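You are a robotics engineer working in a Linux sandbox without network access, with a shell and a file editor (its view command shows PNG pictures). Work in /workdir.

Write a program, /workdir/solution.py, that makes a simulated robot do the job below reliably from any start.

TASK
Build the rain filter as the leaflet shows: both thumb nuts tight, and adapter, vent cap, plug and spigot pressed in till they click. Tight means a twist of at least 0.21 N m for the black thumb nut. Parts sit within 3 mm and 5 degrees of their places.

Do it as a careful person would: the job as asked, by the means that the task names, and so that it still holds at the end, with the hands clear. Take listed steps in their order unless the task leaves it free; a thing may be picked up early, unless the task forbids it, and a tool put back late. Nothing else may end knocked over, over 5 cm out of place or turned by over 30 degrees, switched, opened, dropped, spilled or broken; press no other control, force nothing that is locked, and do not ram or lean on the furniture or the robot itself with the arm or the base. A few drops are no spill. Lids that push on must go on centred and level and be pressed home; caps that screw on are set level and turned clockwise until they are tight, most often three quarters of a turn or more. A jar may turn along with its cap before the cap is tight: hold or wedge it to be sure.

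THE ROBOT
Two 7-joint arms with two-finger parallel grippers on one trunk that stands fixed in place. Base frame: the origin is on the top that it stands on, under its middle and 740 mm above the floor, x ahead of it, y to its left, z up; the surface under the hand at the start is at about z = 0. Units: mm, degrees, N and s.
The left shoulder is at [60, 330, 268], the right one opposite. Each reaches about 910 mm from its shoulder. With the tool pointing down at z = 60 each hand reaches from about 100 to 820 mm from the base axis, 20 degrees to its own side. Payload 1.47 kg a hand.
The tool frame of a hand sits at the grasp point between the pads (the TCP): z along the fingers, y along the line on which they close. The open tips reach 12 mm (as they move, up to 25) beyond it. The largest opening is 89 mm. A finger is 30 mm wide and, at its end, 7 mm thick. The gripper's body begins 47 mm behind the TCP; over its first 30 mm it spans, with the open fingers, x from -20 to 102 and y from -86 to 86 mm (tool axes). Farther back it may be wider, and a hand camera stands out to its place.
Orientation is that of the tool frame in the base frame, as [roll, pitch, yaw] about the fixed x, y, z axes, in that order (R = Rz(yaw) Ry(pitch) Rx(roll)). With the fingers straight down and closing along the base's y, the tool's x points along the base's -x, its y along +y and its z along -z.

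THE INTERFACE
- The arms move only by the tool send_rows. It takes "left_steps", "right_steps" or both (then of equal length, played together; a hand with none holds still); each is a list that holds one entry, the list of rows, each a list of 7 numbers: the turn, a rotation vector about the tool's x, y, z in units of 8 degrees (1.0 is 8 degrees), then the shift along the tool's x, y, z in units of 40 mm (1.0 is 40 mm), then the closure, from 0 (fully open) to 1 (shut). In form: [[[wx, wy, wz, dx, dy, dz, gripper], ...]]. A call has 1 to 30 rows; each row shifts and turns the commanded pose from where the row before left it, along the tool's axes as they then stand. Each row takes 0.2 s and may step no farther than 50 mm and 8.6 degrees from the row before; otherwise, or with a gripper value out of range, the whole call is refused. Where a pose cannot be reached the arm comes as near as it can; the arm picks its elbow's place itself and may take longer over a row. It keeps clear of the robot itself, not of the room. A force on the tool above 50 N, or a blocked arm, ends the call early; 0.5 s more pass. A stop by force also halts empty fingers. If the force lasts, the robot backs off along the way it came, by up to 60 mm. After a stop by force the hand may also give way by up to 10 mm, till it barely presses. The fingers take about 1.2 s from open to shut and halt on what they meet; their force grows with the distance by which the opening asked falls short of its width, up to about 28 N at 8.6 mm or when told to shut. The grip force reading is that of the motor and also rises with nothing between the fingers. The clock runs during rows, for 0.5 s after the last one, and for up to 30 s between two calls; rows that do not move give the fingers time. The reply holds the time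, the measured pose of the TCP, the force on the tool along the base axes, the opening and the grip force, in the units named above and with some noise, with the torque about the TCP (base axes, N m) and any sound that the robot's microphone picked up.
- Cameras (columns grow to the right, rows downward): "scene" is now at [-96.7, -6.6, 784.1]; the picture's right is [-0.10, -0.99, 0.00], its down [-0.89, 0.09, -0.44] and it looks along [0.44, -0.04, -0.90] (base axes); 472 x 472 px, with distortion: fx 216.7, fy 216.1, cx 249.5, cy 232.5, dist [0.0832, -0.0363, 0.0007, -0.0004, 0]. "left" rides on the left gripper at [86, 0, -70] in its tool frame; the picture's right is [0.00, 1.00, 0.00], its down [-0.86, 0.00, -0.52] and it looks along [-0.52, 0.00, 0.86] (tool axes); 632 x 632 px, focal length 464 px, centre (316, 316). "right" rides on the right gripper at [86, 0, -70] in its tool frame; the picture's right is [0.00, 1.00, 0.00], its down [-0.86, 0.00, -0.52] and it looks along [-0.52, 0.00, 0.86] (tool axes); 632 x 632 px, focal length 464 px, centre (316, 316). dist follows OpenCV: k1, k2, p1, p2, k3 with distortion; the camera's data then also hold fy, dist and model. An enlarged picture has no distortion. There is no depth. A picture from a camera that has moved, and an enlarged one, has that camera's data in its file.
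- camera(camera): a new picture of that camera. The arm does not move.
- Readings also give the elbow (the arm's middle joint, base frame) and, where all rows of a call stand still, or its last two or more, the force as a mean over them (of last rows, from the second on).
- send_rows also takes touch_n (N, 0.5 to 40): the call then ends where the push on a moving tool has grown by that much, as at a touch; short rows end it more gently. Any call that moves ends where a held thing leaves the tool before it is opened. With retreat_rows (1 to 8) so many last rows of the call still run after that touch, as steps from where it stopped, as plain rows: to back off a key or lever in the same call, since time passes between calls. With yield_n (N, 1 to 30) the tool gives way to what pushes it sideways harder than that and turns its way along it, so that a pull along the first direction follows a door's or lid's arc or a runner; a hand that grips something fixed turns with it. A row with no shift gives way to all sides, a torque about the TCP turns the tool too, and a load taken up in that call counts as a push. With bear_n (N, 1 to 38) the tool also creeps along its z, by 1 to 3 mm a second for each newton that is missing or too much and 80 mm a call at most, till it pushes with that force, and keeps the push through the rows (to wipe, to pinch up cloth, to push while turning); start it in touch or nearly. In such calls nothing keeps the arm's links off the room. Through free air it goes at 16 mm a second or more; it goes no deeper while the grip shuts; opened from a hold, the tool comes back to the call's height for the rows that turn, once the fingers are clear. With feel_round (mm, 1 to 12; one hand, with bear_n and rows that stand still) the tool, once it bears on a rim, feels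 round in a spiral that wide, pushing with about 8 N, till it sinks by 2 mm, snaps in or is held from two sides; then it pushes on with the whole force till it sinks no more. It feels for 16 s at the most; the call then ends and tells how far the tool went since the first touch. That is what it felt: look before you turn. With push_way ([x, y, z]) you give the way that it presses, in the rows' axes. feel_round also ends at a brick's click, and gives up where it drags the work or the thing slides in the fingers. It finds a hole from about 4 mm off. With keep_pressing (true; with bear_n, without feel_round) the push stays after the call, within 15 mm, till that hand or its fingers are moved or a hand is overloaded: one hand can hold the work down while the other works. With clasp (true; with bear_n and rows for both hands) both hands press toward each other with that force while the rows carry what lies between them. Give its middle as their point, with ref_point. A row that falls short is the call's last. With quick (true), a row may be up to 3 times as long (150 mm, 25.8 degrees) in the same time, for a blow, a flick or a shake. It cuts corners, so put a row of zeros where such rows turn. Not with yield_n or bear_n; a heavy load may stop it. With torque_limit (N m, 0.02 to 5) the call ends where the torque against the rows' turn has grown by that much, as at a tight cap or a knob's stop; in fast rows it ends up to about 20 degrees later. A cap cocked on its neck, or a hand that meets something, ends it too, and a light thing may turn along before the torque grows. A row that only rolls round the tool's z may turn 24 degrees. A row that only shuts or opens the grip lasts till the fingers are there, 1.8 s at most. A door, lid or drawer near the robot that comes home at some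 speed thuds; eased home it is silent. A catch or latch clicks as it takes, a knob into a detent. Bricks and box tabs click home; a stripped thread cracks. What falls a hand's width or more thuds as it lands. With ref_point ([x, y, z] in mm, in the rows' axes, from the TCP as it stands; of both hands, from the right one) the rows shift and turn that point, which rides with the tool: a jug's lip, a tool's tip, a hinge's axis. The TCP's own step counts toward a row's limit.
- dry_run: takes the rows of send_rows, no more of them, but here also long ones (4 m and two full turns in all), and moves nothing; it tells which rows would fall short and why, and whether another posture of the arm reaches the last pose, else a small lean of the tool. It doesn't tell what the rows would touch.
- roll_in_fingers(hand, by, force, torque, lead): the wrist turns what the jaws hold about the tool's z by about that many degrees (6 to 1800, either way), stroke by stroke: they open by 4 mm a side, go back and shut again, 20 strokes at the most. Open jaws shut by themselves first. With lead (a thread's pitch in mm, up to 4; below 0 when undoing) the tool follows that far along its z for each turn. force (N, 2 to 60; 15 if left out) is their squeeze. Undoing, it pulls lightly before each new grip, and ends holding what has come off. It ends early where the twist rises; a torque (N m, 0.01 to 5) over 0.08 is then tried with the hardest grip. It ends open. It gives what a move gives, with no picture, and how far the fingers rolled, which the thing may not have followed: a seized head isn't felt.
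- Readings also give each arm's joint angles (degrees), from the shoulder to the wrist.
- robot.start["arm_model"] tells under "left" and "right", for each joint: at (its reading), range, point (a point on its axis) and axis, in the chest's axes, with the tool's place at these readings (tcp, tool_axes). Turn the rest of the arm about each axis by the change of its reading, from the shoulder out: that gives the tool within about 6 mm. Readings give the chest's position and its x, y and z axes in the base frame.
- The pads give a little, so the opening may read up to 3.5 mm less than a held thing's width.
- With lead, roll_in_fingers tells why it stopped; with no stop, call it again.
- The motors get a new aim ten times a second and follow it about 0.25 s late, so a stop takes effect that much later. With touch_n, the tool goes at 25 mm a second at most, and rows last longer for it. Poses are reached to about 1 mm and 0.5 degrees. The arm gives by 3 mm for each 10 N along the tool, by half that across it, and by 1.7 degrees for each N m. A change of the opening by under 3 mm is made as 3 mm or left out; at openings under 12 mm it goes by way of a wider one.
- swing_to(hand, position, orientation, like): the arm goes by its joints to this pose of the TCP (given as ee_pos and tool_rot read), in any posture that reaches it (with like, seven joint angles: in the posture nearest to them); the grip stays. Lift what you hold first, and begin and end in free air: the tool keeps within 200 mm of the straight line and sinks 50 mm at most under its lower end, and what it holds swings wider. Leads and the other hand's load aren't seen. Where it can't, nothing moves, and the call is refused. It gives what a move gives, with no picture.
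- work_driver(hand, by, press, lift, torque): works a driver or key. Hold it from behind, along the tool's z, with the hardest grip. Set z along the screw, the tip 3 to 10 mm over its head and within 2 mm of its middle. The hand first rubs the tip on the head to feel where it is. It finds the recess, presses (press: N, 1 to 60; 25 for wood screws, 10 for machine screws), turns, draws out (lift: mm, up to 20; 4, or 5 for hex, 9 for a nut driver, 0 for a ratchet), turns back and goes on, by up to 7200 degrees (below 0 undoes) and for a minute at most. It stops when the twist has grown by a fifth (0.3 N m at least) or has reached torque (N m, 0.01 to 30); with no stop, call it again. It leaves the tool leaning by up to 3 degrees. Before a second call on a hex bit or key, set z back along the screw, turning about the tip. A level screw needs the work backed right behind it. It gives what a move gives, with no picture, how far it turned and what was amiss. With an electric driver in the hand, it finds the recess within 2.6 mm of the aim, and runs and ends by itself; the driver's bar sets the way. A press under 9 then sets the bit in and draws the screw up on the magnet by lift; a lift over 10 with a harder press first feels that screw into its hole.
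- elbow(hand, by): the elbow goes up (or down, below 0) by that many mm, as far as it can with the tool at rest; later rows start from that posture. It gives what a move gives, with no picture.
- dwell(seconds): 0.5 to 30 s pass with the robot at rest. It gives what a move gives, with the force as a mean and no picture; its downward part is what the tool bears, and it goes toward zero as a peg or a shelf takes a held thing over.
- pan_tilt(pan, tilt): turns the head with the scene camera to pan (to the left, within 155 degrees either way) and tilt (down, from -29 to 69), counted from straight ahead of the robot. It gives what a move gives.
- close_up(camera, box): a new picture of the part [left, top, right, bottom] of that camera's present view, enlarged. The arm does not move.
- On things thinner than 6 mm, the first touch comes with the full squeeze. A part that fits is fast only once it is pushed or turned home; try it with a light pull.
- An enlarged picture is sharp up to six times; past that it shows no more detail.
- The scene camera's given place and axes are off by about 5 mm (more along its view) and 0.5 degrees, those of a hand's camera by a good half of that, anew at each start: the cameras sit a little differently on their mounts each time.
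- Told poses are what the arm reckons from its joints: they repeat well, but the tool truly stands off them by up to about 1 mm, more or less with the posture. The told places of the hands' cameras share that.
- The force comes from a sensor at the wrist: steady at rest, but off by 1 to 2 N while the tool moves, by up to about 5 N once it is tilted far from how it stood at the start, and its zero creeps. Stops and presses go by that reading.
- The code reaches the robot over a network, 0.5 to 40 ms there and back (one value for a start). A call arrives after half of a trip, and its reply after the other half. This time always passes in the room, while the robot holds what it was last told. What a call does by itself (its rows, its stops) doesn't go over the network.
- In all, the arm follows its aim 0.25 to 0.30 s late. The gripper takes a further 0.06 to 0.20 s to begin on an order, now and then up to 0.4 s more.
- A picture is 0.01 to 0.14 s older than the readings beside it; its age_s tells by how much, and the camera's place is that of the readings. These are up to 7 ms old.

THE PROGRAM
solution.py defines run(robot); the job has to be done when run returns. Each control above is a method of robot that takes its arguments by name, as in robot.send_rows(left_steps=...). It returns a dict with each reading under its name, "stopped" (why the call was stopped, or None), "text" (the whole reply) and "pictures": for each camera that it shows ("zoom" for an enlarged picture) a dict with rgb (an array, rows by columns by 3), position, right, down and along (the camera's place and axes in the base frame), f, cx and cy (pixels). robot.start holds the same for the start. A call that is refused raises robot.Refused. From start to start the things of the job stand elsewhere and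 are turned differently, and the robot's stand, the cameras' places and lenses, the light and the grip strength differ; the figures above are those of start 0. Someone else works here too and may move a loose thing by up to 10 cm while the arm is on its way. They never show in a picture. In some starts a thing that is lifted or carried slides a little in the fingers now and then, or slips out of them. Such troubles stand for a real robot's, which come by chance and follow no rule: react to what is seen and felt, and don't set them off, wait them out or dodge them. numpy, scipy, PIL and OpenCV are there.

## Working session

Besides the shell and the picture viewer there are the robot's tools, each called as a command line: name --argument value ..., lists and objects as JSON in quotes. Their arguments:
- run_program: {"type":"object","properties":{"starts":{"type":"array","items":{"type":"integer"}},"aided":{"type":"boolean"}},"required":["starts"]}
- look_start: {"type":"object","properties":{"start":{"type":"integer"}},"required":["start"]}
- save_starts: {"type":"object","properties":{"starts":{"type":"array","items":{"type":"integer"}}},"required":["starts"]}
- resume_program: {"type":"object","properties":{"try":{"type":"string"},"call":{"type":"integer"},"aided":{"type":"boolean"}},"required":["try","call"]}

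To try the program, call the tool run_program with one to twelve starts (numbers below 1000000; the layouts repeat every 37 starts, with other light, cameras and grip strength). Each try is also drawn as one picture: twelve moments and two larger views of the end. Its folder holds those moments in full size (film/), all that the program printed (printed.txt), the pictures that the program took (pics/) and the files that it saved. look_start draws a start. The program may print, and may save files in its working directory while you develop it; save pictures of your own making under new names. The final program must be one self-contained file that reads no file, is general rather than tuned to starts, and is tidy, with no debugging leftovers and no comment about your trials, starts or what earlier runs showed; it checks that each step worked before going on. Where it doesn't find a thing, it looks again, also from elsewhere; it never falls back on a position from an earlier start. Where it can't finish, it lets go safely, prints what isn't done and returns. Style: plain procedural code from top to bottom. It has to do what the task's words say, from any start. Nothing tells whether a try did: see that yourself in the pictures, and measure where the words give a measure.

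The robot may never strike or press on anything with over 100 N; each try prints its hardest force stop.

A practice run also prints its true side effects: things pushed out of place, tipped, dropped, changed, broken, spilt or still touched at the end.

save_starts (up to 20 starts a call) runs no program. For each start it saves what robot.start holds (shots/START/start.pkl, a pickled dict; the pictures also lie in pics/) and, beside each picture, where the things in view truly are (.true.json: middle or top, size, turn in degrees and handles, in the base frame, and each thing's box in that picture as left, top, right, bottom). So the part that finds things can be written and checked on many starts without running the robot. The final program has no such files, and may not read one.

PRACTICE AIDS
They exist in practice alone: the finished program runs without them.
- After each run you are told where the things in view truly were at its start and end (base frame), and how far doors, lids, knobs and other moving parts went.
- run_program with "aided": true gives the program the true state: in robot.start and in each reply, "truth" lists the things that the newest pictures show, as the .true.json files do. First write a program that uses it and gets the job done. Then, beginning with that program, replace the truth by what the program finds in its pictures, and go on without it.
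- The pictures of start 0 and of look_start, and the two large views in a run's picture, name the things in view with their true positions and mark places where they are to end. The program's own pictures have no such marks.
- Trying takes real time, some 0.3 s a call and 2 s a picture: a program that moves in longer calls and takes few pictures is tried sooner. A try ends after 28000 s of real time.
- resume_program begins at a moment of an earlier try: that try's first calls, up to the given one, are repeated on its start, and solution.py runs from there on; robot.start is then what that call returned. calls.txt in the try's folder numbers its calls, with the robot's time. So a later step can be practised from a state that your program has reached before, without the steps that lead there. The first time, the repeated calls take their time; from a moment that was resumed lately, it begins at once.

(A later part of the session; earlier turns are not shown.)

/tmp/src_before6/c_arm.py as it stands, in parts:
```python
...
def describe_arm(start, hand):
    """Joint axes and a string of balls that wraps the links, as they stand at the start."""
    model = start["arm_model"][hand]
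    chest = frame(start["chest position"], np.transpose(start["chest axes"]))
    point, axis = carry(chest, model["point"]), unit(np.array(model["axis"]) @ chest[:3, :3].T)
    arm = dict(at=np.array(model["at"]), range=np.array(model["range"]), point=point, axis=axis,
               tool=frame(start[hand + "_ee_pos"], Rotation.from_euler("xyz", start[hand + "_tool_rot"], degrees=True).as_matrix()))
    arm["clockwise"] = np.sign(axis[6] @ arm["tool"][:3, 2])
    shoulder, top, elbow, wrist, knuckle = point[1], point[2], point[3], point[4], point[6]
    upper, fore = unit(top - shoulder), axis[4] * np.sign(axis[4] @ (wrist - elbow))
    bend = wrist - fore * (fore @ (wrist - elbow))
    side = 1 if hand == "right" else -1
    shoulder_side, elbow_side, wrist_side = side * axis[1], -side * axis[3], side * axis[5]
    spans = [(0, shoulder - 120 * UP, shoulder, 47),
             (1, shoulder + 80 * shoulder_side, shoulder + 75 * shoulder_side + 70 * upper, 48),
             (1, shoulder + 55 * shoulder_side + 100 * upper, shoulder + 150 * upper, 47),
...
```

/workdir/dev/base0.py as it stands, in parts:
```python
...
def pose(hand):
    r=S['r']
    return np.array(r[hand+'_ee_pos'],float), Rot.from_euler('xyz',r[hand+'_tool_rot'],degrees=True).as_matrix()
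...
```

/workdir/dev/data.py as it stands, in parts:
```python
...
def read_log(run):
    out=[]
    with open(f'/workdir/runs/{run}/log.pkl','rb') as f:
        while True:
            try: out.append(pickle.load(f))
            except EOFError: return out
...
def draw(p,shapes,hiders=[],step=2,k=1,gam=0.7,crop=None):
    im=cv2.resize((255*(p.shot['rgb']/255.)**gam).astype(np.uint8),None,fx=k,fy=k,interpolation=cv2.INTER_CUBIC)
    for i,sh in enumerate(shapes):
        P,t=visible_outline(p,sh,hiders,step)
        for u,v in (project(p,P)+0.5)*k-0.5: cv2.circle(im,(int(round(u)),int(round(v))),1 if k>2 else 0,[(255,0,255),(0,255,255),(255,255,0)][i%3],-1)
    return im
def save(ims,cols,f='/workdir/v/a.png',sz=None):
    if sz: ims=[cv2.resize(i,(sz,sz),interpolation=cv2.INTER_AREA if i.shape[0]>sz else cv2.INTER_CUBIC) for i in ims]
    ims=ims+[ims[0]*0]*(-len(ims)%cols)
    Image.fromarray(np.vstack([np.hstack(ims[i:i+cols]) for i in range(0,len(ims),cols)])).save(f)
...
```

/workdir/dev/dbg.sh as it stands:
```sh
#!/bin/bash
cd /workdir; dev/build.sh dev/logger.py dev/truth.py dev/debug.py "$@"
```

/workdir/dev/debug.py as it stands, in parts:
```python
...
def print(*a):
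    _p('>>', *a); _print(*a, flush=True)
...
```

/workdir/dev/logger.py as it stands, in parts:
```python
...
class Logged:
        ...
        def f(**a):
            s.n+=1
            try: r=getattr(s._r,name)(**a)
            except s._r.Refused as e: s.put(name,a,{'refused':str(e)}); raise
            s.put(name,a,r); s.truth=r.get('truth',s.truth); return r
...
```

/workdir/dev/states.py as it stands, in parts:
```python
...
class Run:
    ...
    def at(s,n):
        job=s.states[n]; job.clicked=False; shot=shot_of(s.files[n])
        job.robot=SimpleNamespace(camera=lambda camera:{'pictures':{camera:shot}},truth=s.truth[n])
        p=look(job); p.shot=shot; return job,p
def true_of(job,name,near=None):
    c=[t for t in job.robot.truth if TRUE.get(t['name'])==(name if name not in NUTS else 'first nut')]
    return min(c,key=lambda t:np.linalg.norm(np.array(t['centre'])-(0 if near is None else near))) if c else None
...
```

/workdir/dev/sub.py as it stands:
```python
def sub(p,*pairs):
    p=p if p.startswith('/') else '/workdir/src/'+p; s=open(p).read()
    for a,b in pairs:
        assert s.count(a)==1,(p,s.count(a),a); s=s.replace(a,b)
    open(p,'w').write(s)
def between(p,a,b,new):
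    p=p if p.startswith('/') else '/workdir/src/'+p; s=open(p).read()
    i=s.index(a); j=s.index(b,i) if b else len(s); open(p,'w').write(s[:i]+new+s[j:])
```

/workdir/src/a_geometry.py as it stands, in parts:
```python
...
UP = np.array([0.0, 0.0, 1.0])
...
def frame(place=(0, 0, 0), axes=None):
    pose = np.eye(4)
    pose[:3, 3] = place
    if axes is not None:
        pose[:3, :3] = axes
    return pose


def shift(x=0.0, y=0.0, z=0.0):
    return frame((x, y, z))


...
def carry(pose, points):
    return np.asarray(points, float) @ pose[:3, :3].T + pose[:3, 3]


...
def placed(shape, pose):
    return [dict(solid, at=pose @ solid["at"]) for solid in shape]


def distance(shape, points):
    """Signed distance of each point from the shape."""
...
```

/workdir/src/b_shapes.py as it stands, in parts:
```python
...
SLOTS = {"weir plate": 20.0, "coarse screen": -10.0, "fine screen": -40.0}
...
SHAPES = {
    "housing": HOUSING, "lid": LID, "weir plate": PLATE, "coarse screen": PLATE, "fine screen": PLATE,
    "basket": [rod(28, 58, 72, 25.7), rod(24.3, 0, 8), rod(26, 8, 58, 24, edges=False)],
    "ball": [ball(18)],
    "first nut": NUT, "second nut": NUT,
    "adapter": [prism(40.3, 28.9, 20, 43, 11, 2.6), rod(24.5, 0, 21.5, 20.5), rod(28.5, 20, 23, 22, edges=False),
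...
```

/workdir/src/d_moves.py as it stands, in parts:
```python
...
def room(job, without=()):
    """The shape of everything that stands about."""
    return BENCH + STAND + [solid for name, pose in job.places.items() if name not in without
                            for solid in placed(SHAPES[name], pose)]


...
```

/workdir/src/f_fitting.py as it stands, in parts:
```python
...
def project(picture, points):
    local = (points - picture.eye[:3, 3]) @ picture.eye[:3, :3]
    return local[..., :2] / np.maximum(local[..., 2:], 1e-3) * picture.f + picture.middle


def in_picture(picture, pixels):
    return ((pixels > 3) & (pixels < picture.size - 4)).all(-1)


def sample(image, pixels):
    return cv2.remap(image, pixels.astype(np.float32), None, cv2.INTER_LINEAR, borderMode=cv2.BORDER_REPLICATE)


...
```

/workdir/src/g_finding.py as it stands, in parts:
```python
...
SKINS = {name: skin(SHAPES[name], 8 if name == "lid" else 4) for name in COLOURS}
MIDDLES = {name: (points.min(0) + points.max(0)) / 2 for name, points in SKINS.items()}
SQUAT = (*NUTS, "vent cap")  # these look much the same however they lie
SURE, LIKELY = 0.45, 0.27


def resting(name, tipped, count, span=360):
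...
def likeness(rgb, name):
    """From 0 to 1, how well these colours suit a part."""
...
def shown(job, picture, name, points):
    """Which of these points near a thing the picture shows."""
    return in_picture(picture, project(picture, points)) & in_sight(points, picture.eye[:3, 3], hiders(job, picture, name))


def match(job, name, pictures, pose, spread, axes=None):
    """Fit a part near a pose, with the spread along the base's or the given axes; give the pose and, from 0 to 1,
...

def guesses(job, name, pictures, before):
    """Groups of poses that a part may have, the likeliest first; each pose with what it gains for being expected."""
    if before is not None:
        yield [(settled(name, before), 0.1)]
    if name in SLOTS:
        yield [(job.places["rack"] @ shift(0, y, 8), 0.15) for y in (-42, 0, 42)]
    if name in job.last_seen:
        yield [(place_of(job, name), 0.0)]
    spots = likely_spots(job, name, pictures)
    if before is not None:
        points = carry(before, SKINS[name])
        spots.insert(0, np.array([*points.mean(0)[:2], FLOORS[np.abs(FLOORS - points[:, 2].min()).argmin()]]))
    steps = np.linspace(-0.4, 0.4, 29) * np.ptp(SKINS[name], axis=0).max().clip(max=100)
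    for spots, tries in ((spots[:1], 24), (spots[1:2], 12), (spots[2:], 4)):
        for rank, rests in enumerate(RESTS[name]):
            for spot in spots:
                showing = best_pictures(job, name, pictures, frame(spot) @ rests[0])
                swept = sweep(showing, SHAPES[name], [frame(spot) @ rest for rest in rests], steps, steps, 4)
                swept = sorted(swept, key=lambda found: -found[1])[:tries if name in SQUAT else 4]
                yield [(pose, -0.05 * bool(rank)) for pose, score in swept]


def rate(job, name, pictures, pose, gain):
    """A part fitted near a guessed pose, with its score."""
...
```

```bash
cd /workdir && cat > dev/t55.py <<'E'
exec(open('/workdir/dev/states.py').read())
rows=[]
for d in sorted(glob.glob('/workdir/runs/02[1-8]_start*')):
    run=os.path.basename(d)
    if not os.path.exists(d+'/log.pkl'): continue
    log=read_log(run); prev=log[0][3]; low=[]
    for n,name,a,r in log[1:]:
        if name=='swing_to':
            h=a['hand']; q0=np.array(prev[h+'_joint angles']); like=np.array(a['like'])
            if 'refused' in r: print(run,n,'REFUSED',q0,like,np.round(a['position']),r['refused'])
            else:
                q=np.array(r[h+'_joint angles']); rows.append([like[5],q0[5],np.abs(q-like).max(),like[3]])
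                if like[5]<12: low.append((n,round(like[5]),round(like[3])))
        if name=='send_rows' and 'left_ee_pos' in r:
            h='left' if 'left_steps' in a else 'right'
            if abs(r[h+'_joint angles'][5])<12: low.append((n,'rows',round(r[h+'_joint angles'][5]),int(np.linalg.norm(r[h+'_force']))))
        if name!='camera' and 'left_ee_pos' in r: prev=r
    if low: print(run,low[:14])
rows=np.array(rows); print(len(rows),np.percentile(rows[:,0],[0,.5,1,2,5,50]),np.percentile(rows[:,2],[50,90,99,99.9,100]),np.percentile(rows[:,3],[99,100]))
E
OMP_NUM_THREADS=1 python dev/t55.py
```

```text
021_start1 [(511, 'rows', 10, 0), (513, 'rows', 11, 0), (514, 'rows', 9, 0), (515, 'rows', 9, 0)]
021_start16 573 REFUSED [-62.7 -20.2  -0.3 163.4  11.5  81.7  90. ] [-66.3 -12.5   4.  164.8  13.3  72.8  87.3] [147. 397.  72.] it found no way there; nothing moved
021_start16 579 REFUSED [-62.6 -18.7  -0.3 163.7  11.6  79.9  89.7] [-66.3 -12.5   4.  164.8  13.3  72.8  87.3] [147. 397.  72.] it found no way there; nothing moved
021_start16 584 REFUSED [-62.6 -18.7  -0.3 163.7  11.6  79.9  89.7] [-66.3 -12.5   4.  164.8  13.3  72.8  87.3] [147. 397.  72.] it found no way there; nothing moved
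021_start16 589 REFUSED [-62.6 -18.7  -0.3 163.7  11.6  79.9  89.7] [-66.3 -12.5   4.  164.8  13.3  72.8  87.3] [147. 397.  72.] it found no way there; nothing moved
021_start16 629 REFUSED [-70.3 -25.5  -3.2 160.2   9.9  88.3 -92.5] [-66.7 -12.5   4.  164.8  13.2  72.9 -92.9] [146. 397.  72.] it found no way there; nothing moved
021_start16 637 REFUSED [-64.4 -13.4   0.8 164.5  12.5  73.8 -92.3] [-66.7 -12.5   4.  164.8  13.2  72.9 -92.9] [146. 397.  72.] it found no way there; nothing moved
021_start16 642 REFUSED [-64.4 -13.4   0.8 164.5  12.5  73.8 -92.3] [-66.7 -12.5   4.  164.8  13.2  72.9 -92.9] [146. 397.  72.] it found no way there; nothing moved
021_start16 647 REFUSED [-64.4 -13.4   0.8 164.5  12.5  73.8 -92.4] [-66.7 -12.5   4.  164.8  13.2  72.9 -92.9] [146. 397.  72.] it found no way there; nothing moved
021_start16 741 REFUSED [-56.8 -28.5   3.6 158.1   2.6  87.3  86.2] [-66.4 -12.5   4.  164.8  13.3  72.8  87.2] [147. 397.  72.] it found no way there; nothing moved
021_start16 749 REFUSED [-60.5 -12.9  -1.9 164.6  11.9  73.   88.5] [-66.4 -12.5   4.  164.8  13.3  72.8  87.2] [147. 397.  72.] it found no way there; nothing moved
021_start16 754 REFUSED [-60.5 -12.9  -1.9 164.6  11.9  73.   88.5] [-66.4 -12.5   4.  164.8  13.3  72.8  87.2] [147. 397.  72.] it found no way there; nothing moved
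021_start3 [(565, 'rows', 10, 0), (566, 'rows', 11, 0), (567, 'rows', 11, 0), (568, 'rows', 10, 0), (570, 'rows', 10, 0), (571, 'rows', 10, 0)]
021_start34 640 REFUSED [-63.5 -20.    0.6 163.3  11.4  81.5  89.7] [-66.3 -12.6   4.  164.6  12.9  73.   87.5] [146. 398.  73.] it found no way there; nothing moved
021_start34 645 REFUSED [-63.4 -18.9   0.5 163.5  11.5  80.1  89.5] [-66.3 -12.6   4.  164.6  12.9  73.   87.5] [146. 398.  73.] it found no way there; nothing moved
021_start34 650 REFUSED [-63.4 -18.9   0.5 163.5  11.5  80.1  89.5] [-66.3 -12.6   4.  164.6  12.9  73.   87.5] [146. 398.  73.] it found no way there; nothing moved
021_start34 655 REFUSED [-63.4 -18.9   0.5 163.5  11.5  80.1  89.5] [-66.3 -12.6   4.  164.6  12.9  73.   87.5] [146. 398.  73.] it found no way there; nothing moved
021_start34 697 REFUSED [ -72.6  -20.   -16.1  115.7  -17.8   94.9 -106.5] [-66.6 -12.5   4.  164.6  13.   73.1 -92.8] [146. 398.  73.] it found no way there; nothing moved
021_start34 707 REFUSED [-64.4 -12.7  -0.3 158.1  10.4  79.6 -91.5] [-66.6 -12.5   4.  164.6  13.   73.1 -92.8] [146. 398.  73.] it found no way there; nothing moved
021_start34 715 REFUSED [-63.  -12.1   0.  163.9  12.3  73.5 -92.3] [-66.6 -12.5   4.  164.6  13.   73.1 -92.8] [146. 398.  73.] it found no way there; nothing moved
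021_start34 720 REFUSED [-63.  -12.1   0.  163.9  12.3  73.5 -92.3] [-66.6 -12.5   4.  164.6  13.   73.1 -92.8] [146. 398.  73.] it found no way there; nothing moved
021_start34 761 REFUSED [-63.4 -19.9   0.3 162.9  11.1  82.   89.4] [-66.4 -12.6   4.  164.5  12.7  73.1  87.5] [145. 399.  73.] it found no way there; nothing moved
021_start34 767 REFUSED [-63.4 -18.7   0.3 163.4  11.3  80.1  89.4] [-66.4 -12.6   4.  164.5  12.7  73.1  87.5] [145. 399.  73.] it found no way there; nothing moved
021_start34 772 REFUSED [-63.4 -18.7   0.3 163.4  11.3  80.1  89.4] [-66.4 -12.6   4.  164.5  12.7  73.1  87.5] [145. 399.  73.] it found no way there; nothing moved
021_start34 777 REFUSED [-63.4 -18.7   0.3 163.4  11.3  80.1  89.4] [-66.4 -12.6   4.  164.5  12.7  73.1  87.5] [145. 399.  73.] it found no way there; nothing moved
021_start34 828 REFUSED [-70.2 -35.7  -5.5 157.9  10.7  96.1 101.2] [-66.3 -12.6   4.  164.5  12.8  73.1  87.5] [146. 399.  73.] it found no way there; nothing moved
024_start42 [(579, 'rows', 12, 0), (581, 'rows', 12, 0), (584, 'rows', 11, 0), (585, 'rows', 12, 12)]
024_start48 [(552, 'rows', 12, 4), (553, 'rows', 11, 7), (554, 'rows', 12, 5), (555, 'rows', 12, 3)]
026_start54 [(655, 5, 129), (656, 'rows', 5, 0), (664, 7, 131), (665, -43, 155), (666, -45, 149), (669, -43, 155), (670, -14, 139)]
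028_start51 500 REFUSED [ 83.2 -10.2   2.7 134.1  14.   22.4  55.9] [ 76.8   2.8   0.7 154.3  28.6 -28.  -14.1] [ 252. -129.  168.] it found no way there; nothing moved
028_start51 506 REFUSED [ 83.9  -3.4  -4.4 144.9  16.   -3.3  25.5] [ 56.2   3.2  -1.1 153.6 -33.3 -28.5  16.9] [ 256. -128.  168.] it found no way there; nothing moved
028_start51 508 REFUSED [ 86.5  -3.9  -4.9 146.5   4.5 -10.   23.4] [ 78.3  -6.9   0.6 141.7 -37.5  15.5  67.6] [ 152. -164.  202.] it found no way there; nothing moved
028_start51 [(501, 'rows', 9, 0), (502, 'rows', -3, 3), (503, 'rows', -3, 4), (504, 'rows', -3, 2), (505, 'rows', -3, 17), (507, 'rows', -10, 23), (509, 'rows', -4, 22), (510, 'rows', -4, 23), (511, 'rows', -4, 16), (512, 'rows', -4, 25)]
9619 [-45.   19.8  23.8  31.1  40.5  74.4] [ 1.5  5.1 17.1 25.5 40.7] [165.4 174. ]
```

```bash
cd /workdir && cat > /tmp/e.py <<'E'
exec(open('dev/sub.py').read())
sub('c_arm.py',
("""    arm["clockwise"] =""","""    arm["range"][5, 0] = 0  # the wrist shakes where it passes through straight
    arm["clockwise"] ="""))
E
python /tmp/e.py; dev/dbg.sh; cat dev/slips.py | head -30; for r in runs/0{19,20,21,22,23,24,26,27,28}_*; do [ -f $r/debug.txt ] && grep -H "left the tool\|left the fingers" $r/debug.txt | grep '>>' | head -2 | cut -c1-110; done; ls -d runs/0{19,20,21,22,23,24,26,27,28}_* | wc -l; cat dev/plan_all.py; cat dev/exp_drop.py
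```

```text
1872 solution.py
import pickle,glob,sys,numpy as np,re
np.set_printoptions(precision=0,suppress=True)
for run in sorted(glob.glob('/workdir/runs/'+sys.argv[1])):
    try: f=open(run+'/log.pkl','rb')
    except OSError: continue
    out=[]
    while True:
        try: n,name,a,r=pickle.load(f)
        except EOFError: break
        if 'left the tool' in str(r.get('stopped')) or 'thud' in str(r.get('heard')): out.append((n,name,round(r['time_s']),r.get('heard')))
    try: t=open(run+'/debug.txt').read()
    except OSError: t=open(run+'/printed.txt').read()
    sl=re.findall(r'([a-z ]+): it has (slid|left)',''.join(l for l in t.splitlines(True) if '!!' not in l))
    print(run[-12:],out,[(a.strip(),b) for a,b in sl])
runs/021_start25/debug.txt:[513 784s] >> adapter: the hand was stopped: stopped in row 2 (left hand): the held
runs/021_start33/debug.txt:[493 743s] >> adapter: the hand was stopped: stopped in row 2 (left hand): the held
runs/021_start34/debug.txt:[498 746s] >> adapter: the hand was stopped: stopped in row 2 (left hand): the held
runs/024_start53/debug.txt:[134 179s] >> weir plate: the hand was stopped: stopped in row 5 (left hand): the h
runs/026_start52/debug.txt:[888 1494s] >> second nut: the hand was stopped: stopped in row 4 (left hand): the 
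runs/026_start65/debug.txt:[133 180s] >> weir plate: the hand was stopped: stopped in row 5 (right hand): the 
runs/026_start66/debug.txt:[1504 2653s] >> second nut: the hand was stopped: stopped in row 4 (left hand): the
runs/028_start50/debug.txt:[486 774s] >> vent cap: the left arm was stopped: stopped (left hand): the held thi
runs/028_start55/debug.txt:[467 744s] >> adapter: the right arm was stopped: stopped (right hand): the held th
runs/028_start65/debug.txt:[203 284s] >> fine screen: the hand was stopped: stopped in row 5 (right hand): the
54
exec(open('/workdir/dev/lib.py').read())
ks=list(range(37))[int(sys.argv[1])::int(sys.argv[2])] if len(sys.argv)==3 else list(map(int,sys.argv[3:]))[int(sys.argv[1])::int(sys.argv[2])]
for k in ks:
    st=start_of(k); P=true_places(truth_of(k)); P.update(true_fixtures(P))
    for n in('plug','spigot'):
        if n in P and P[n][0,2]>0: P[n]=P[n]@shift(z=2*MID[n])@turn(x=180)
    job=SimpleNamespace(now=st,arms={h:describe_arm(st,h) for h in HANDS},places=P,held=None,working='right',failures=[],seated=[],last_seen={})
    out=[];t=time.time()
    for n in SEATS:
        g=seat_of(job,n)
        if n not in P: pass
        else:
            try: pp=P[n]; m,p,s=plan_fetch(job,n); job.working=p.take.hand; out+=[f'{n[:4]}{"*"+m if m!=n else ""}:{p.take.hand[0]}{p.grip.lean}/{p.cost:.0f}{"STAGED" if s else ""}']*int(p.cost>9 or bool(s))
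            except Trouble: out.append(f'{n[:4]}:NONE{pp[:3,3].round().astype(int).tolist()}')
        P[n]=g.pose; job.seated.append(n)
        try:
            if n in PRESSES: o,gr=plan_reach(job,n,P[n],PRESSES[n],(0.,),-3*g.way); out+=[f'[press {n[:4]} {o.hand[0]}{gr.cost:.1f}/{o.cost:.0f}]']*int(o.cost+gr.cost>5)
            if n in NUTS: o,gr=plan_reach(job,n,P[n],grips_at(10,29.4,(0,),(4,)),(8.6,),10*UP); r=roll_range(job,o); out+=[f'[screw {o.hand[0]}{o.cost:.0f} {r[0]}..{r[1]}]']*int(o.cost>5 or r[1]-r[0]<240)
        except Trouble as e: out.append(f'[{n} {e}!!]')
    print(k,int(P['housing'][1,3]),f'{time.time()-t:.0f}s',' '.join(out),flush=True)

# practice only: take parts, let each fall on its way to the seat, look at where it lies
_DROP_PARTS = ['basket', 'ball', 'weir plate', 'coarse screen', 'fine screen', 'first nut', 'second nut', 'adapter', 'vent cap']
def _run(robot):
    start = robot.start
    job = SimpleNamespace(robot=robot, now=start, arms={hand: describe_arm(start, hand) for hand in HANDS}, working="right",
                          openings=dict.fromkeys(HANDS, OPEN), mounts={}, calibrated=set(), places={}, held=None, seated=[],
                          chance=np.random.default_rng(0), clicked=False, way_back=None, tried=None, failures=[], last_seen={}, misses={name: [] for name in SEATS})
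    for hand in HANDS:
        job.mounts[hand] = inverse(tool(job, hand)) @ camera_pose(start["pictures"][hand])
    survey(job)
    rng = np.random.default_rng(int(abs(start['left_ee_pos'][0]) * 1000))
    for name in _DROP_PARTS:
        try:
            _p('== MOUNT', name); _dump(job, name)
            part, plan, better = plan_fetch(job, name)
            take(job, part, plan)
            option = plan_put(job, job.working, name, held_grip(job), seat_of(job, name))
            a, b = posture(job, job.working), option.lifted
            stops = route(job, b); u = rng.uniform(0, 0.8) * (len(stops) - 1); k = int(u)
            for s in list(stops[1:k + 1]) + [stops[k] + (u - k) * (stops[k + 1] - stops[k])]: swing(job, s)
            at = tool(job, job.working) @ job.held.pose
            set_grip(job, job.held.span + 12); forget(job, name, at[:3, 3]); job.held = None
            send(job, [STILL] * 10)
            pics = view(job, at[:3, 3] * (1, 1, 0), 330) + view(job, at[:3, 3] * (1, 1, 0), 330, tilt=30, bearing=180)
            t = _true(job, name, at[:3, 3])
            _p('DROP', name, 'from', at[:3, 3], 'to', t and (t['centre'], t['tilt'], t['yaw']))
            find_part(job, name, pics, 0.35)
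        except Exception as e:
            _p('failed', name, repr(e)); job.held = None
```

```bash
cd /workdir && cat dev/t39.py; cat dev/lib.py | head -50; cat dev/both.sh; grep -h DROP runs/025_*/debug.txt | sed 's/.*DROP //' | sort
```

```text
# can each part be brought to its seat from each way of resting?
exec(open('/workdir/dev/why.py').read())
names=['basket','first nut','adapter','vent cap','plug','spigot','lid'][int(sys.argv[1])::int(sys.argv[2])]
for n in names:
    for way,rests in zip(REST_WAYS[n],RESTS[n]):
        out=[]
        for rest in rests[::max(len(rests)//3,1)][:3]:
            job=setup(0,n); job.seated=[m for m in list(SEATS)[:list(SEATS).index(n)]]; job.last_seen={}
            for m in list(SEATS)[list(SEATS).index(n)+1:]: job.places.pop(m,None)
            job.places[n]=shift(200,250) @ rest; t=time.time()
            try: m,p,s=plan_fetch(job,n); out.append(f'{p.take.hand[0]}{p.grip.lean}/{p.cost:.0f}{"->"+str(np.round(s.pose[2,2],1)) if s else ""} {time.time()-t:.0f}s')
            except Trouble: out.append(f'NONE {time.time()-t:.0f}s')
        print(n,np.round(way[0][:3,2],1),out,flush=True)
import glob, pickle, json, sys, time
exec(''.join(open(f).read() for f in sorted(glob.glob('/workdir/src/*.py'))))
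exec(open('/workdir/dev/truth.py').read())
def start_of(k): return pickle.load(open(f'/workdir/shots/{k}/start.pkl','rb'))
def truth_of(k):
    out=[]
    for c in('scene','left','right'):
        for t in json.load(open(f'/workdir/shots/{k}/pics/000_{c}.true.json'))['things']:
            if not any(o['name']==t['name'] and o['centre']==t['centre'] for o in out): out.append(t)
    return out
#!/bin/bash
export OMP_NUM_THREADS=1; cd /workdir
timeout ${T:-560} python3 $1 0 2 "${@:2}" > v/o0.txt 2>&1 &
timeout ${T:-560} python3 $1 1 2 "${@:2}" > v/o1.txt 2>&1; wait; cat v/o0.txt v/o1.txt
adapter from [292.2  28.6 241.1] to None
adapter from [464.9 278.8  89.6] to ([486.0, 297.0, 22.0], 0, -150.0)
adapter from [471.6 289.3  91.4] to None
ball from [ 388.4 -290.8  128. ] to ([390.0, -303.0, 73.0], 44, 67.0)
ball from [ 396.4 -102.   122.3] to ([399.0, -102.0, 26.0], 9, 174.0)
ball from [259.6 -41.7 190.7] to ([260.0, -40.0, 38.0], 31, 45.0)
basket from [152.  150.9 126.2] to ([88.0, 118.0, 27.0], 86, -20.0)
basket from [264.9 201.5 174.5] to ([144.0, 392.0, 27.0], 86, 7.0)
basket from [268.9 -19.9 178.4] to ([328.0, -16.0, 36.0], 0, 75.0)
basket from [326.8 237.  137.6] to ([397.0, 224.0, 95.0], 61, -147.0)
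coarse screen from [322.6 110.9 131.2] to ([339.0, 54.0, 43.0], 90, 177.0)
coarse screen from [328.8 214.5 132.2] to ([498.0, 215.0, 36.0], 180, -92.0)
coarse screen from [338.5 -47.4 131.5] to ([394.0, 16.0, 36.0], 136, 73.0)
coarse screen from [340.4 145.  131.7] to ([401.0, 147.0, 99.0], 90, -90.0)
fine screen from [338.1 -83.3 170.9] to ([489.0, -35.0, 3.0], 90, 157.0)
fine screen from [356.3 145.2 135.4] to ([371.0, 146.0, 91.0], 0, -90.0)
fine screen from [372.6 205.6 124.3] to ([385.0, 217.0, 36.0], 43, -98.0)
fine screen from [377.  308.6 116.4] to ([395.0, 309.0, 18.0], 63, -100.0)
first nut from [ 195.9 -127.8   96.5] to ([180.0, -167.0, 8.0], 180, -39.0)
first nut from [144.7 -95.1  91.7] to ([146.0, -93.0, 8.0], 0, 6.0)
first nut from [322.7 225.8 173.3] to ([349.0, 225.0, 63.0], 180, 138.0)
first nut from [434.4 -38.  181.1] to ([427.0, -31.0, 63.0], 0, 141.0)
second nut from [ 146.9 -144.9   77. ] to None
second nut from [ 358.4 -320.    77.4] to ([356.0, -335.0, 8.0], 0, 81.0)
second nut from [132.2  59.6  72.5] to ([188.0, -50.0, 15.0], 90, -27.0)
vent cap from [330.4 -34.4  86.5] to ([252.0, -84.0, 21.0], 16, 167.0)
vent cap from [361.5 -75.2  95.7] to None
vent cap from [412.7 -69.1  86.3] to None
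weir plate from [310.5 118.4 147.8] to ([312.0, 197.0, 25.0], 75, 128.0)
weir plate from [357.6 215.4 135.9] to ([358.0, 206.0, 32.0], 30, -79.0)
weir plate from [358.3 326.3 116.2] to ([382.0, 324.0, 22.0], 56, -92.0)
weir plate from [365.7  98.3  78.9] to ([366.0, 100.0, 44.0], 0, -90.0)
```

```bash
cd /workdir && cat > dev/drops.py <<'E'
exec(open('/workdir/dev/states.py').read())
import re
def drop_cases(pat='025_*'):
    for d in sorted(glob.glob('/workdir/runs/'+pat)):
        run=os.path.basename(d); R=Run(run)
        for l in open(d+'/debug.txt'):
            m=re.match(r'\[(\d+) \d+s\] DROP (.*) from \[(.*?)\] to (.*)',l)
            if m:
                n=int(m[1]); name=m[2]
                first=max(k for k,nm,a,r in R.log if k<n and nm=='send_rows' and len((a.get('left_steps') or a.get('right_steps'))[0])==10)
                cams=[k for k in R.files if first<k<=n]
                yield SimpleNamespace(run=run,R=R,n=n,name=name,start=np.array(m[3].split(),float),true=eval(m[4]),cams=cams)
def load(c):
    pics=[]
    for k in c.cams: job,p=c.R.at(k); pics.append(p)
    return job,pics
E
cat > dev/t56.py <<'E'
exec(open('/workdir/dev/drops.py').read())
ims=[]
for c in drop_cases():
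    if c.name in SLOTS:
        job,pics=load(c); print(c.run,c.name,c.true,c.cams)
        for p in pics[:2]:
            u,v=np.clip(project(p,np.array(c.true[0])),100,531).astype(int)
            ims.append(p.shot['rgb'][v-100:v+100,u-100:u+100])
save(ims,6,sz=260)
E
OMP_NUM_THREADS=1 python dev/t56.py
```

```text
025_start41 weir plate ([358.0, 206.0, 32.0], 30, -79.0) [144, 148]
025_start41 coarse screen ([401.0, 147.0, 99.0], 90, -90.0) [171, 175]
025_start41 fine screen ([371.0, 146.0, 91.0], 0, -90.0) [200, 204]
025_start43 weir plate ([366.0, 100.0, 44.0], 0, -90.0) [140, 144]
025_start43 coarse screen ([394.0, 16.0, 36.0], 136, 73.0) [166, 169]
025_start43 fine screen ([489.0, -35.0, 3.0], 90, 157.0) [189, 192]
025_start46 weir plate ([312.0, 197.0, 25.0], 75, 128.0) [129, 133]
025_start46 coarse screen ([339.0, 54.0, 43.0], 90, 177.0) [155, 159]
025_start46 fine screen ([385.0, 217.0, 36.0], 43, -98.0) [176, 180]
025_start48 weir plate ([382.0, 324.0, 22.0], 56, -92.0) [133, 136]
025_start48 coarse screen ([498.0, 215.0, 36.0], 180, -92.0) [159, 163]
025_start48 fine screen ([395.0, 309.0, 18.0], 63, -100.0) [181, 184]
```

View /workdir/v/a.png

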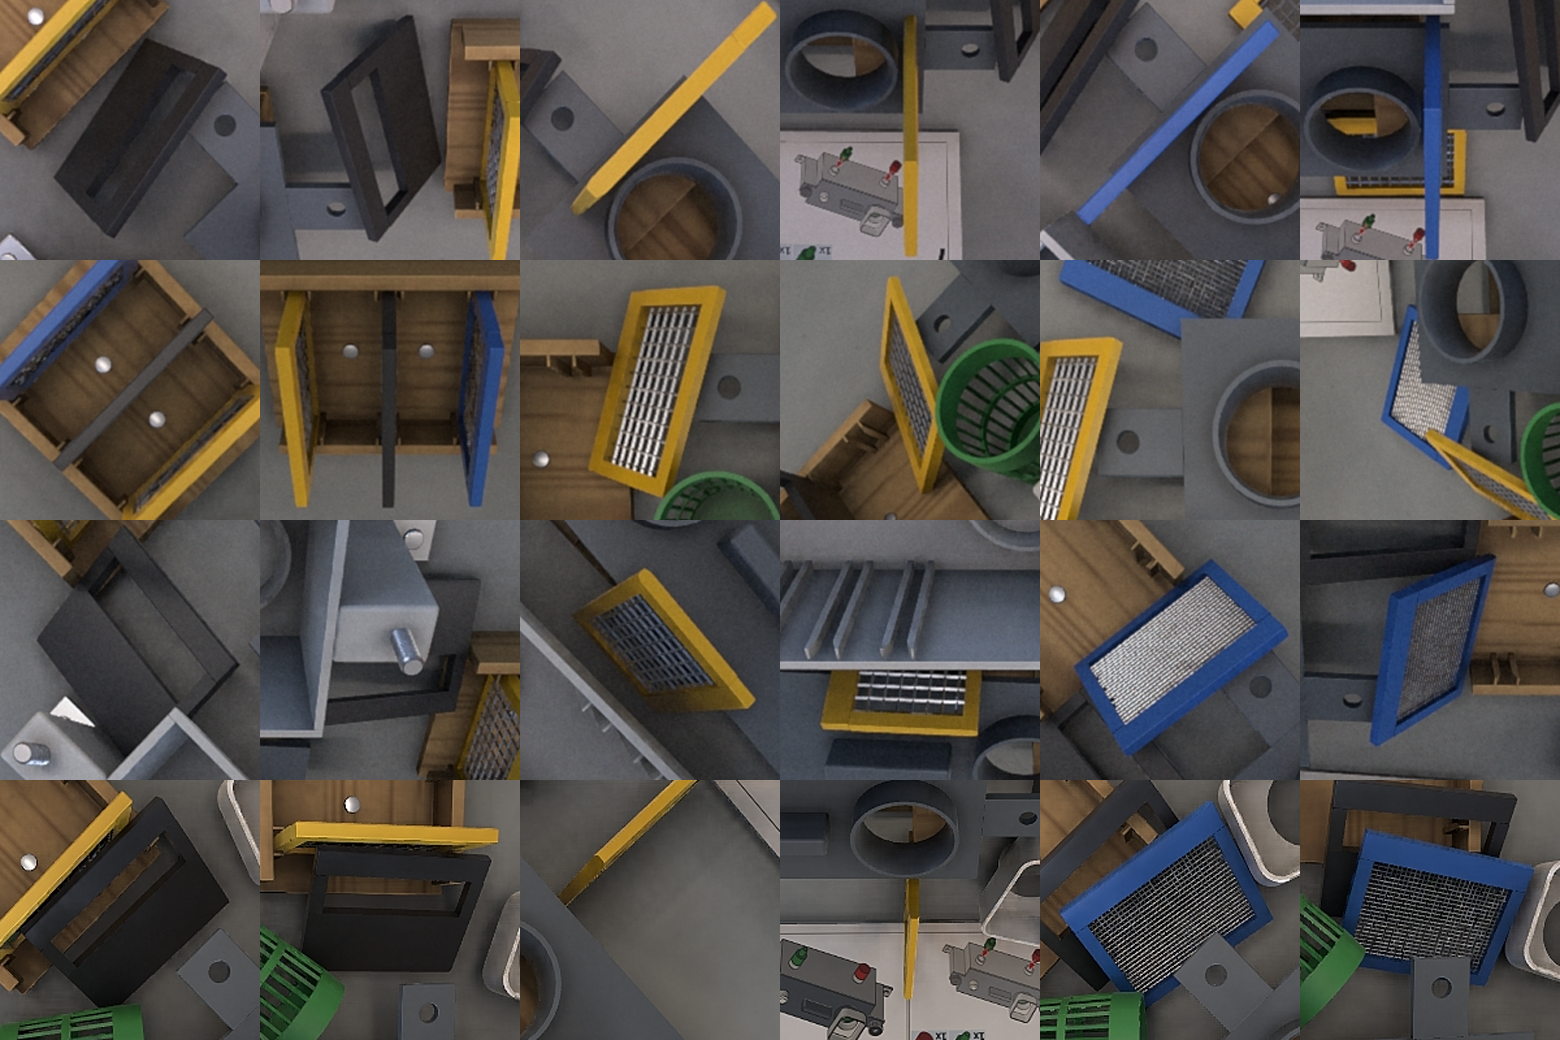

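```bash
cd /workdir && cat > /tmp/e.py <<'E'
exec(open('dev/sub.py').read())
sub('g_finding.py',
('''def guesses(job, name, pictures, before):''',
'''def colour_volume(job, name, pictures, cells):
    """From 0 to 1, how well the pictures allow the part's colour at each of these points."""
    seen = np.array([shown(job, picture, name, cells) for picture in pictures])
    values = np.array([sample(likeness(picture.rgb, name), project(picture, cells).reshape(-1, GRID, 2)).ravel() for picture in pictures])
    agreed = np.exp((np.log(values + 0.05) * seen).sum(0) / np.maximum(seen.sum(0), 1))
    return np.where(seen.sum(0) > 1, agreed, np.minimum(agreed, 0.25)) * (distance(room(job, without=[name, "verge"]), cells) > -2)


def tumbled(job, name, pictures, spot):
    """By narrowing random tries, the poses near a spot, leaning in any way, in which the part fills most of its colour."""
    points = SKINS[name][job.chance.permutation(len(SKINS[name]))[:90]] - MIDDLES[name]
    step = (np.ptp(points, axis=0).max() + 90) / GRID
    corner = spot * (1, 1, 0) + max(spot[2] - 50, 0) * UP - np.array([GRID / 2, GRID / 2, 1]) * step
    volume = colour_volume(job, name, pictures, corner + step * np.indices([GRID] * 3).reshape(3, -1).T)
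    cells = job.chance.choice(len(volume), 20000, p=(volume ** 3 + 1e-9) / (volume ** 3 + 1e-9).sum())
    turns = Rotation.random(len(cells), random_state=job.chance)
    places = corner + step * np.transpose(np.unravel_index(cells, [GRID] * 3))
    places -= turns.apply(points[job.chance.integers(len(points), size=len(cells))])
    volume = np.pad(volume.reshape([GRID] * 3), 1)
    for scatter in np.geomspace(1, 0.08, 14):
        spread = (points @ turns.as_matrix().transpose(0, 2, 1) + places[:, None] - corner) / step + 1
        scores = ndimage.map_coordinates(ndimage.gaussian_filter(volume, 1.5 * scatter), spread.T, order=1, mode="nearest").mean(0)
        order, chosen = np.argsort(-scores), []
        while len(order) and len(chosen) < 6 + 60 * scatter:
            chosen.append(order[0])
            order = order[np.linalg.norm(spread[order, :6] - spread[order[0], :6], axis=2).max(1) * step > 8 + 15 * scatter]
        poses = [frame(places[k], turns[k].as_matrix()) @ frame(-MIDDLES[name]) for k in chosen]
        parents = np.resize(chosen, 5000)
        noise = job.chance.normal(0, scatter, (len(parents), 6)) * (np.arange(len(parents)) >= len(chosen))[:, None]
        places, turns = places[parents] + 7 * noise[:, :3], Rotation.from_rotvec(0.25 * noise[:, 3:]) * turns[parents]
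    return poses


def guesses(job, name, pictures, before):'''),
("SURE, LIKELY = 0.45, 0.27\n","SURE, LIKELY = 0.45, 0.27\nGRID = 44\n"))
E
python /tmp/e.py; cat > dev/t57.py <<'E'
exec(open('/workdir/dev/drops.py').read())
ims=[]
for c in list(drop_cases())[int(sys.argv[1])::2]:
    if c.name in SLOTS:
        job,pics=load(c); job.places.pop(c.name,None); t=time.time()
        spot=np.array(c.true[0])*(1,1,0)+(15,-20,0)
        P=tumbled(job,c.name,pics,spot); t=time.time()-t
        F=[rate(job,c.name,pics,p,0) for p in P]; b=max(F,key=lambda f:f.score)
        print(c.run,c.name,c.true,f'{t:.0f}s',[round(f.score,2) for f in F],carry(b.pose,MIDDLES[c.name])-c.true[0],round(np.degrees(np.arccos(b.pose[2,2]))),flush=True)
        for p in pics[:2]:
            u,v=np.clip(project(p,np.array(c.true[0])),100,531).astype(int)
            ims.append(draw(p,[placed(SHAPES[c.name],b.pose),placed(SHAPES[c.name],P[0])],[],1.5,2)[2*v-200:2*v+200,2*u-200:2*u+200])
save(ims,4,f=f'/workdir/v/a{sys.argv[1]}.png',sz=360)
E
dev/both.sh dev/t57.py
```

```text
025_start41 weir plate ([358.0, 206.0, 32.0], 30, -79.0) 3s [np.float64(0.12), 0.0, np.float64(-0.03), np.float64(0.16), np.float64(0.1), np.float64(0.16), np.float64(0.11), np.float64(0.1), np.float64(0.23), np.float64(0.12), np.float64(0.24)] [-5.6  2.4 14.7] 94
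025_start41 fine screen ([371.0, 146.0, 91.0], 0, -90.0) 2s [np.float64(0.45), np.float64(0.42), np.float64(0.32), np.float64(0.47), np.float64(0.45), np.float64(0.36), np.float64(0.46), np.float64(0.37), np.float64(0.37), np.float64(0.37), np.float64(0.39)] [7.2 0.3 4.1] 9
025_start43 coarse screen ([394.0, 16.0, 36.0], 136, 73.0) 2s [np.float64(0.27), np.float64(0.41), np.float64(0.48), np.float64(0.32), np.float64(0.37), np.float64(0.07), np.float64(-0.1), np.float64(0.28), np.float64(0.36), np.float64(0.48), np.float64(0.15)] [ 0.3  0.4 -0.3] 137
025_start46 weir plate ([312.0, 197.0, 25.0], 75, 128.0) 2s [np.float64(0.16), np.float64(0.02), np.float64(0.19), np.float64(0.17), np.float64(0.22), np.float64(0.19), np.float64(0.21), np.float64(0.1), np.float64(-0.05), np.float64(0.05), np.float64(-0.01)] [-0.5 20.5 21.8] 84
025_start46 fine screen ([385.0, 217.0, 36.0], 43, -98.0) 2s [np.float64(-0.26), np.float64(0.21), np.float64(-0.55), np.float64(-0.04), np.float64(0.33), np.float64(0.13), np.float64(-0.15), np.float64(0.35), np.float64(0.02), np.float64(0.17), np.float64(0.22)] [ -4.1 -16.    6.2] 173
025_start48 coarse screen ([498.0, 215.0, 36.0], 180, -92.0) 2s [np.float64(0.46), np.float64(-0.02), np.float64(0.32), np.float64(0.3), np.float64(0.1), np.float64(0.31), np.float64(-0.24), np.float64(-0.58), np.float64(-0.21), np.float64(0.01), np.float64(0.03)] [-8.7 -0.8 12.5] 17
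025_start41 coarse screen ([401.0, 147.0, 99.0], 90, -90.0) 3s [np.float64(0.48), np.float64(0.36), np.float64(0.37), np.float64(0.53), np.float64(0.46), np.float64(0.37), np.float64(0.42), np.float64(0.37), np.float64(0.46), np.float64(0.48), np.float64(0.36)] [ 6.7 -0.1 -5. ] 90
025_start43 weir plate ([366.0, 100.0, 44.0], 0, -90.0) 3s [np.float64(0.13), np.float64(0.07), np.float64(0.13), np.float64(0.12), np.float64(0.16), np.float64(0.14), np.float64(0.14), np.float64(0.12), np.float64(0.1), np.float64(0.12), 0.0] [-18.7 -59.5   9.6] 65
025_start43 fine screen ([489.0, -35.0, 3.0], 90, 157.0) 2s [np.float64(-0.12), np.float64(-0.31), np.float64(-1.0), np.float64(0.2), np.float64(-0.81), np.float64(0.18), np.float64(-0.58), np.float64(-0.58), np.float64(-2.62), np.float64(-1.79), np.float64(-0.3)] [-33.8  18.   33.6] 12
025_start46 coarse screen ([339.0, 54.0, 43.0], 90, 177.0) 3s [np.float64(-0.07), np.float64(-0.01), np.float64(0.15), np.float64(-0.74), np.float64(0.06), np.float64(0.13), np.float64(0.05), np.float64(-0.92), np.float64(-2.06), np.float64(-0.06), np.float64(0.06)] [ 7.   3.3 45.4] 79
025_start48 weir plate ([382.0, 324.0, 22.0], 56, -92.0) 3s [np.float64(0.34), np.float64(0.27), np.float64(0.19), np.float64(0.23), np.float64(0.13), np.float64(0.23), np.float64(0.22), np.float64(0.21), np.float64(0.13), np.float64(0.24), np.float64(0.19)] [ -3.3 -23.6  23. ] 88
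025_start48 fine screen ([395.0, 309.0, 18.0], 63, -100.0) 2s [np.float64(-0.01), np.float64(0.39), np.float64(0.45), np.float64(0.42), np.float64(0.42), np.float64(0.47), np.float64(0.39), np.float64(0.22), np.float64(0.31), np.float64(0.41), np.float64(-0.75)] [ 0.3 18.1 36. ] 67
```

```bash
cd /workdir && cat > dev/t58.py <<'E'
exec(open('/workdir/dev/states.py').read())
ims=[]
for run in ('028_start50','028_start55','028_start60'):
    R=Run(run); ks=sorted(k for k in R.states if isinstance(k,int) and k in R.files)
    for name in SLOTS:
        best=None
        for k in ks[6:60]:
            job,p=R.at(k)
            if 'rack' not in job.places or job.held and job.held.name==name: continue
            t=true_of(job,name)
            if not t or abs(t['centre'][2]-44)>1: continue
            pose=shift(*t['centre'])@shift(z=-36); e=p.eye[:3,3]-t['centre']
            if not in_picture(p,project(p,carry(pose,SKINS[name]))).all(): continue
            s=abs(e[1])/np.linalg.norm(e)**2*shown(job,p,name,carry(pose,SKINS[name][::9])).mean()**2
            if not best or s>best[0]: best=(s,p,pose,np.sign(e[1]))
        s,p,pose,side=best
        X,Z=np.meshgrid(np.arange(-50,50,0.25),np.arange(80,-8,-0.25))
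        im=sample(p.shot['rgb'],project(p,carry(pose,np.stack([X,0*X+3*side,Z],-1)))); im=(255*(im/255)**0.6).astype(np.uint8)
        for z in range(0,73,8): im[int((80-z)*4),::6]=(255,0,255)
        for x in (-44,-36,36,44): im[::6,int((x+50)*4)]=(255,0,255)
        ims.append(im)
save(ims,3)
E
OMP_NUM_THREADS=1 python dev/t58.py
```

```text
(no output)
```

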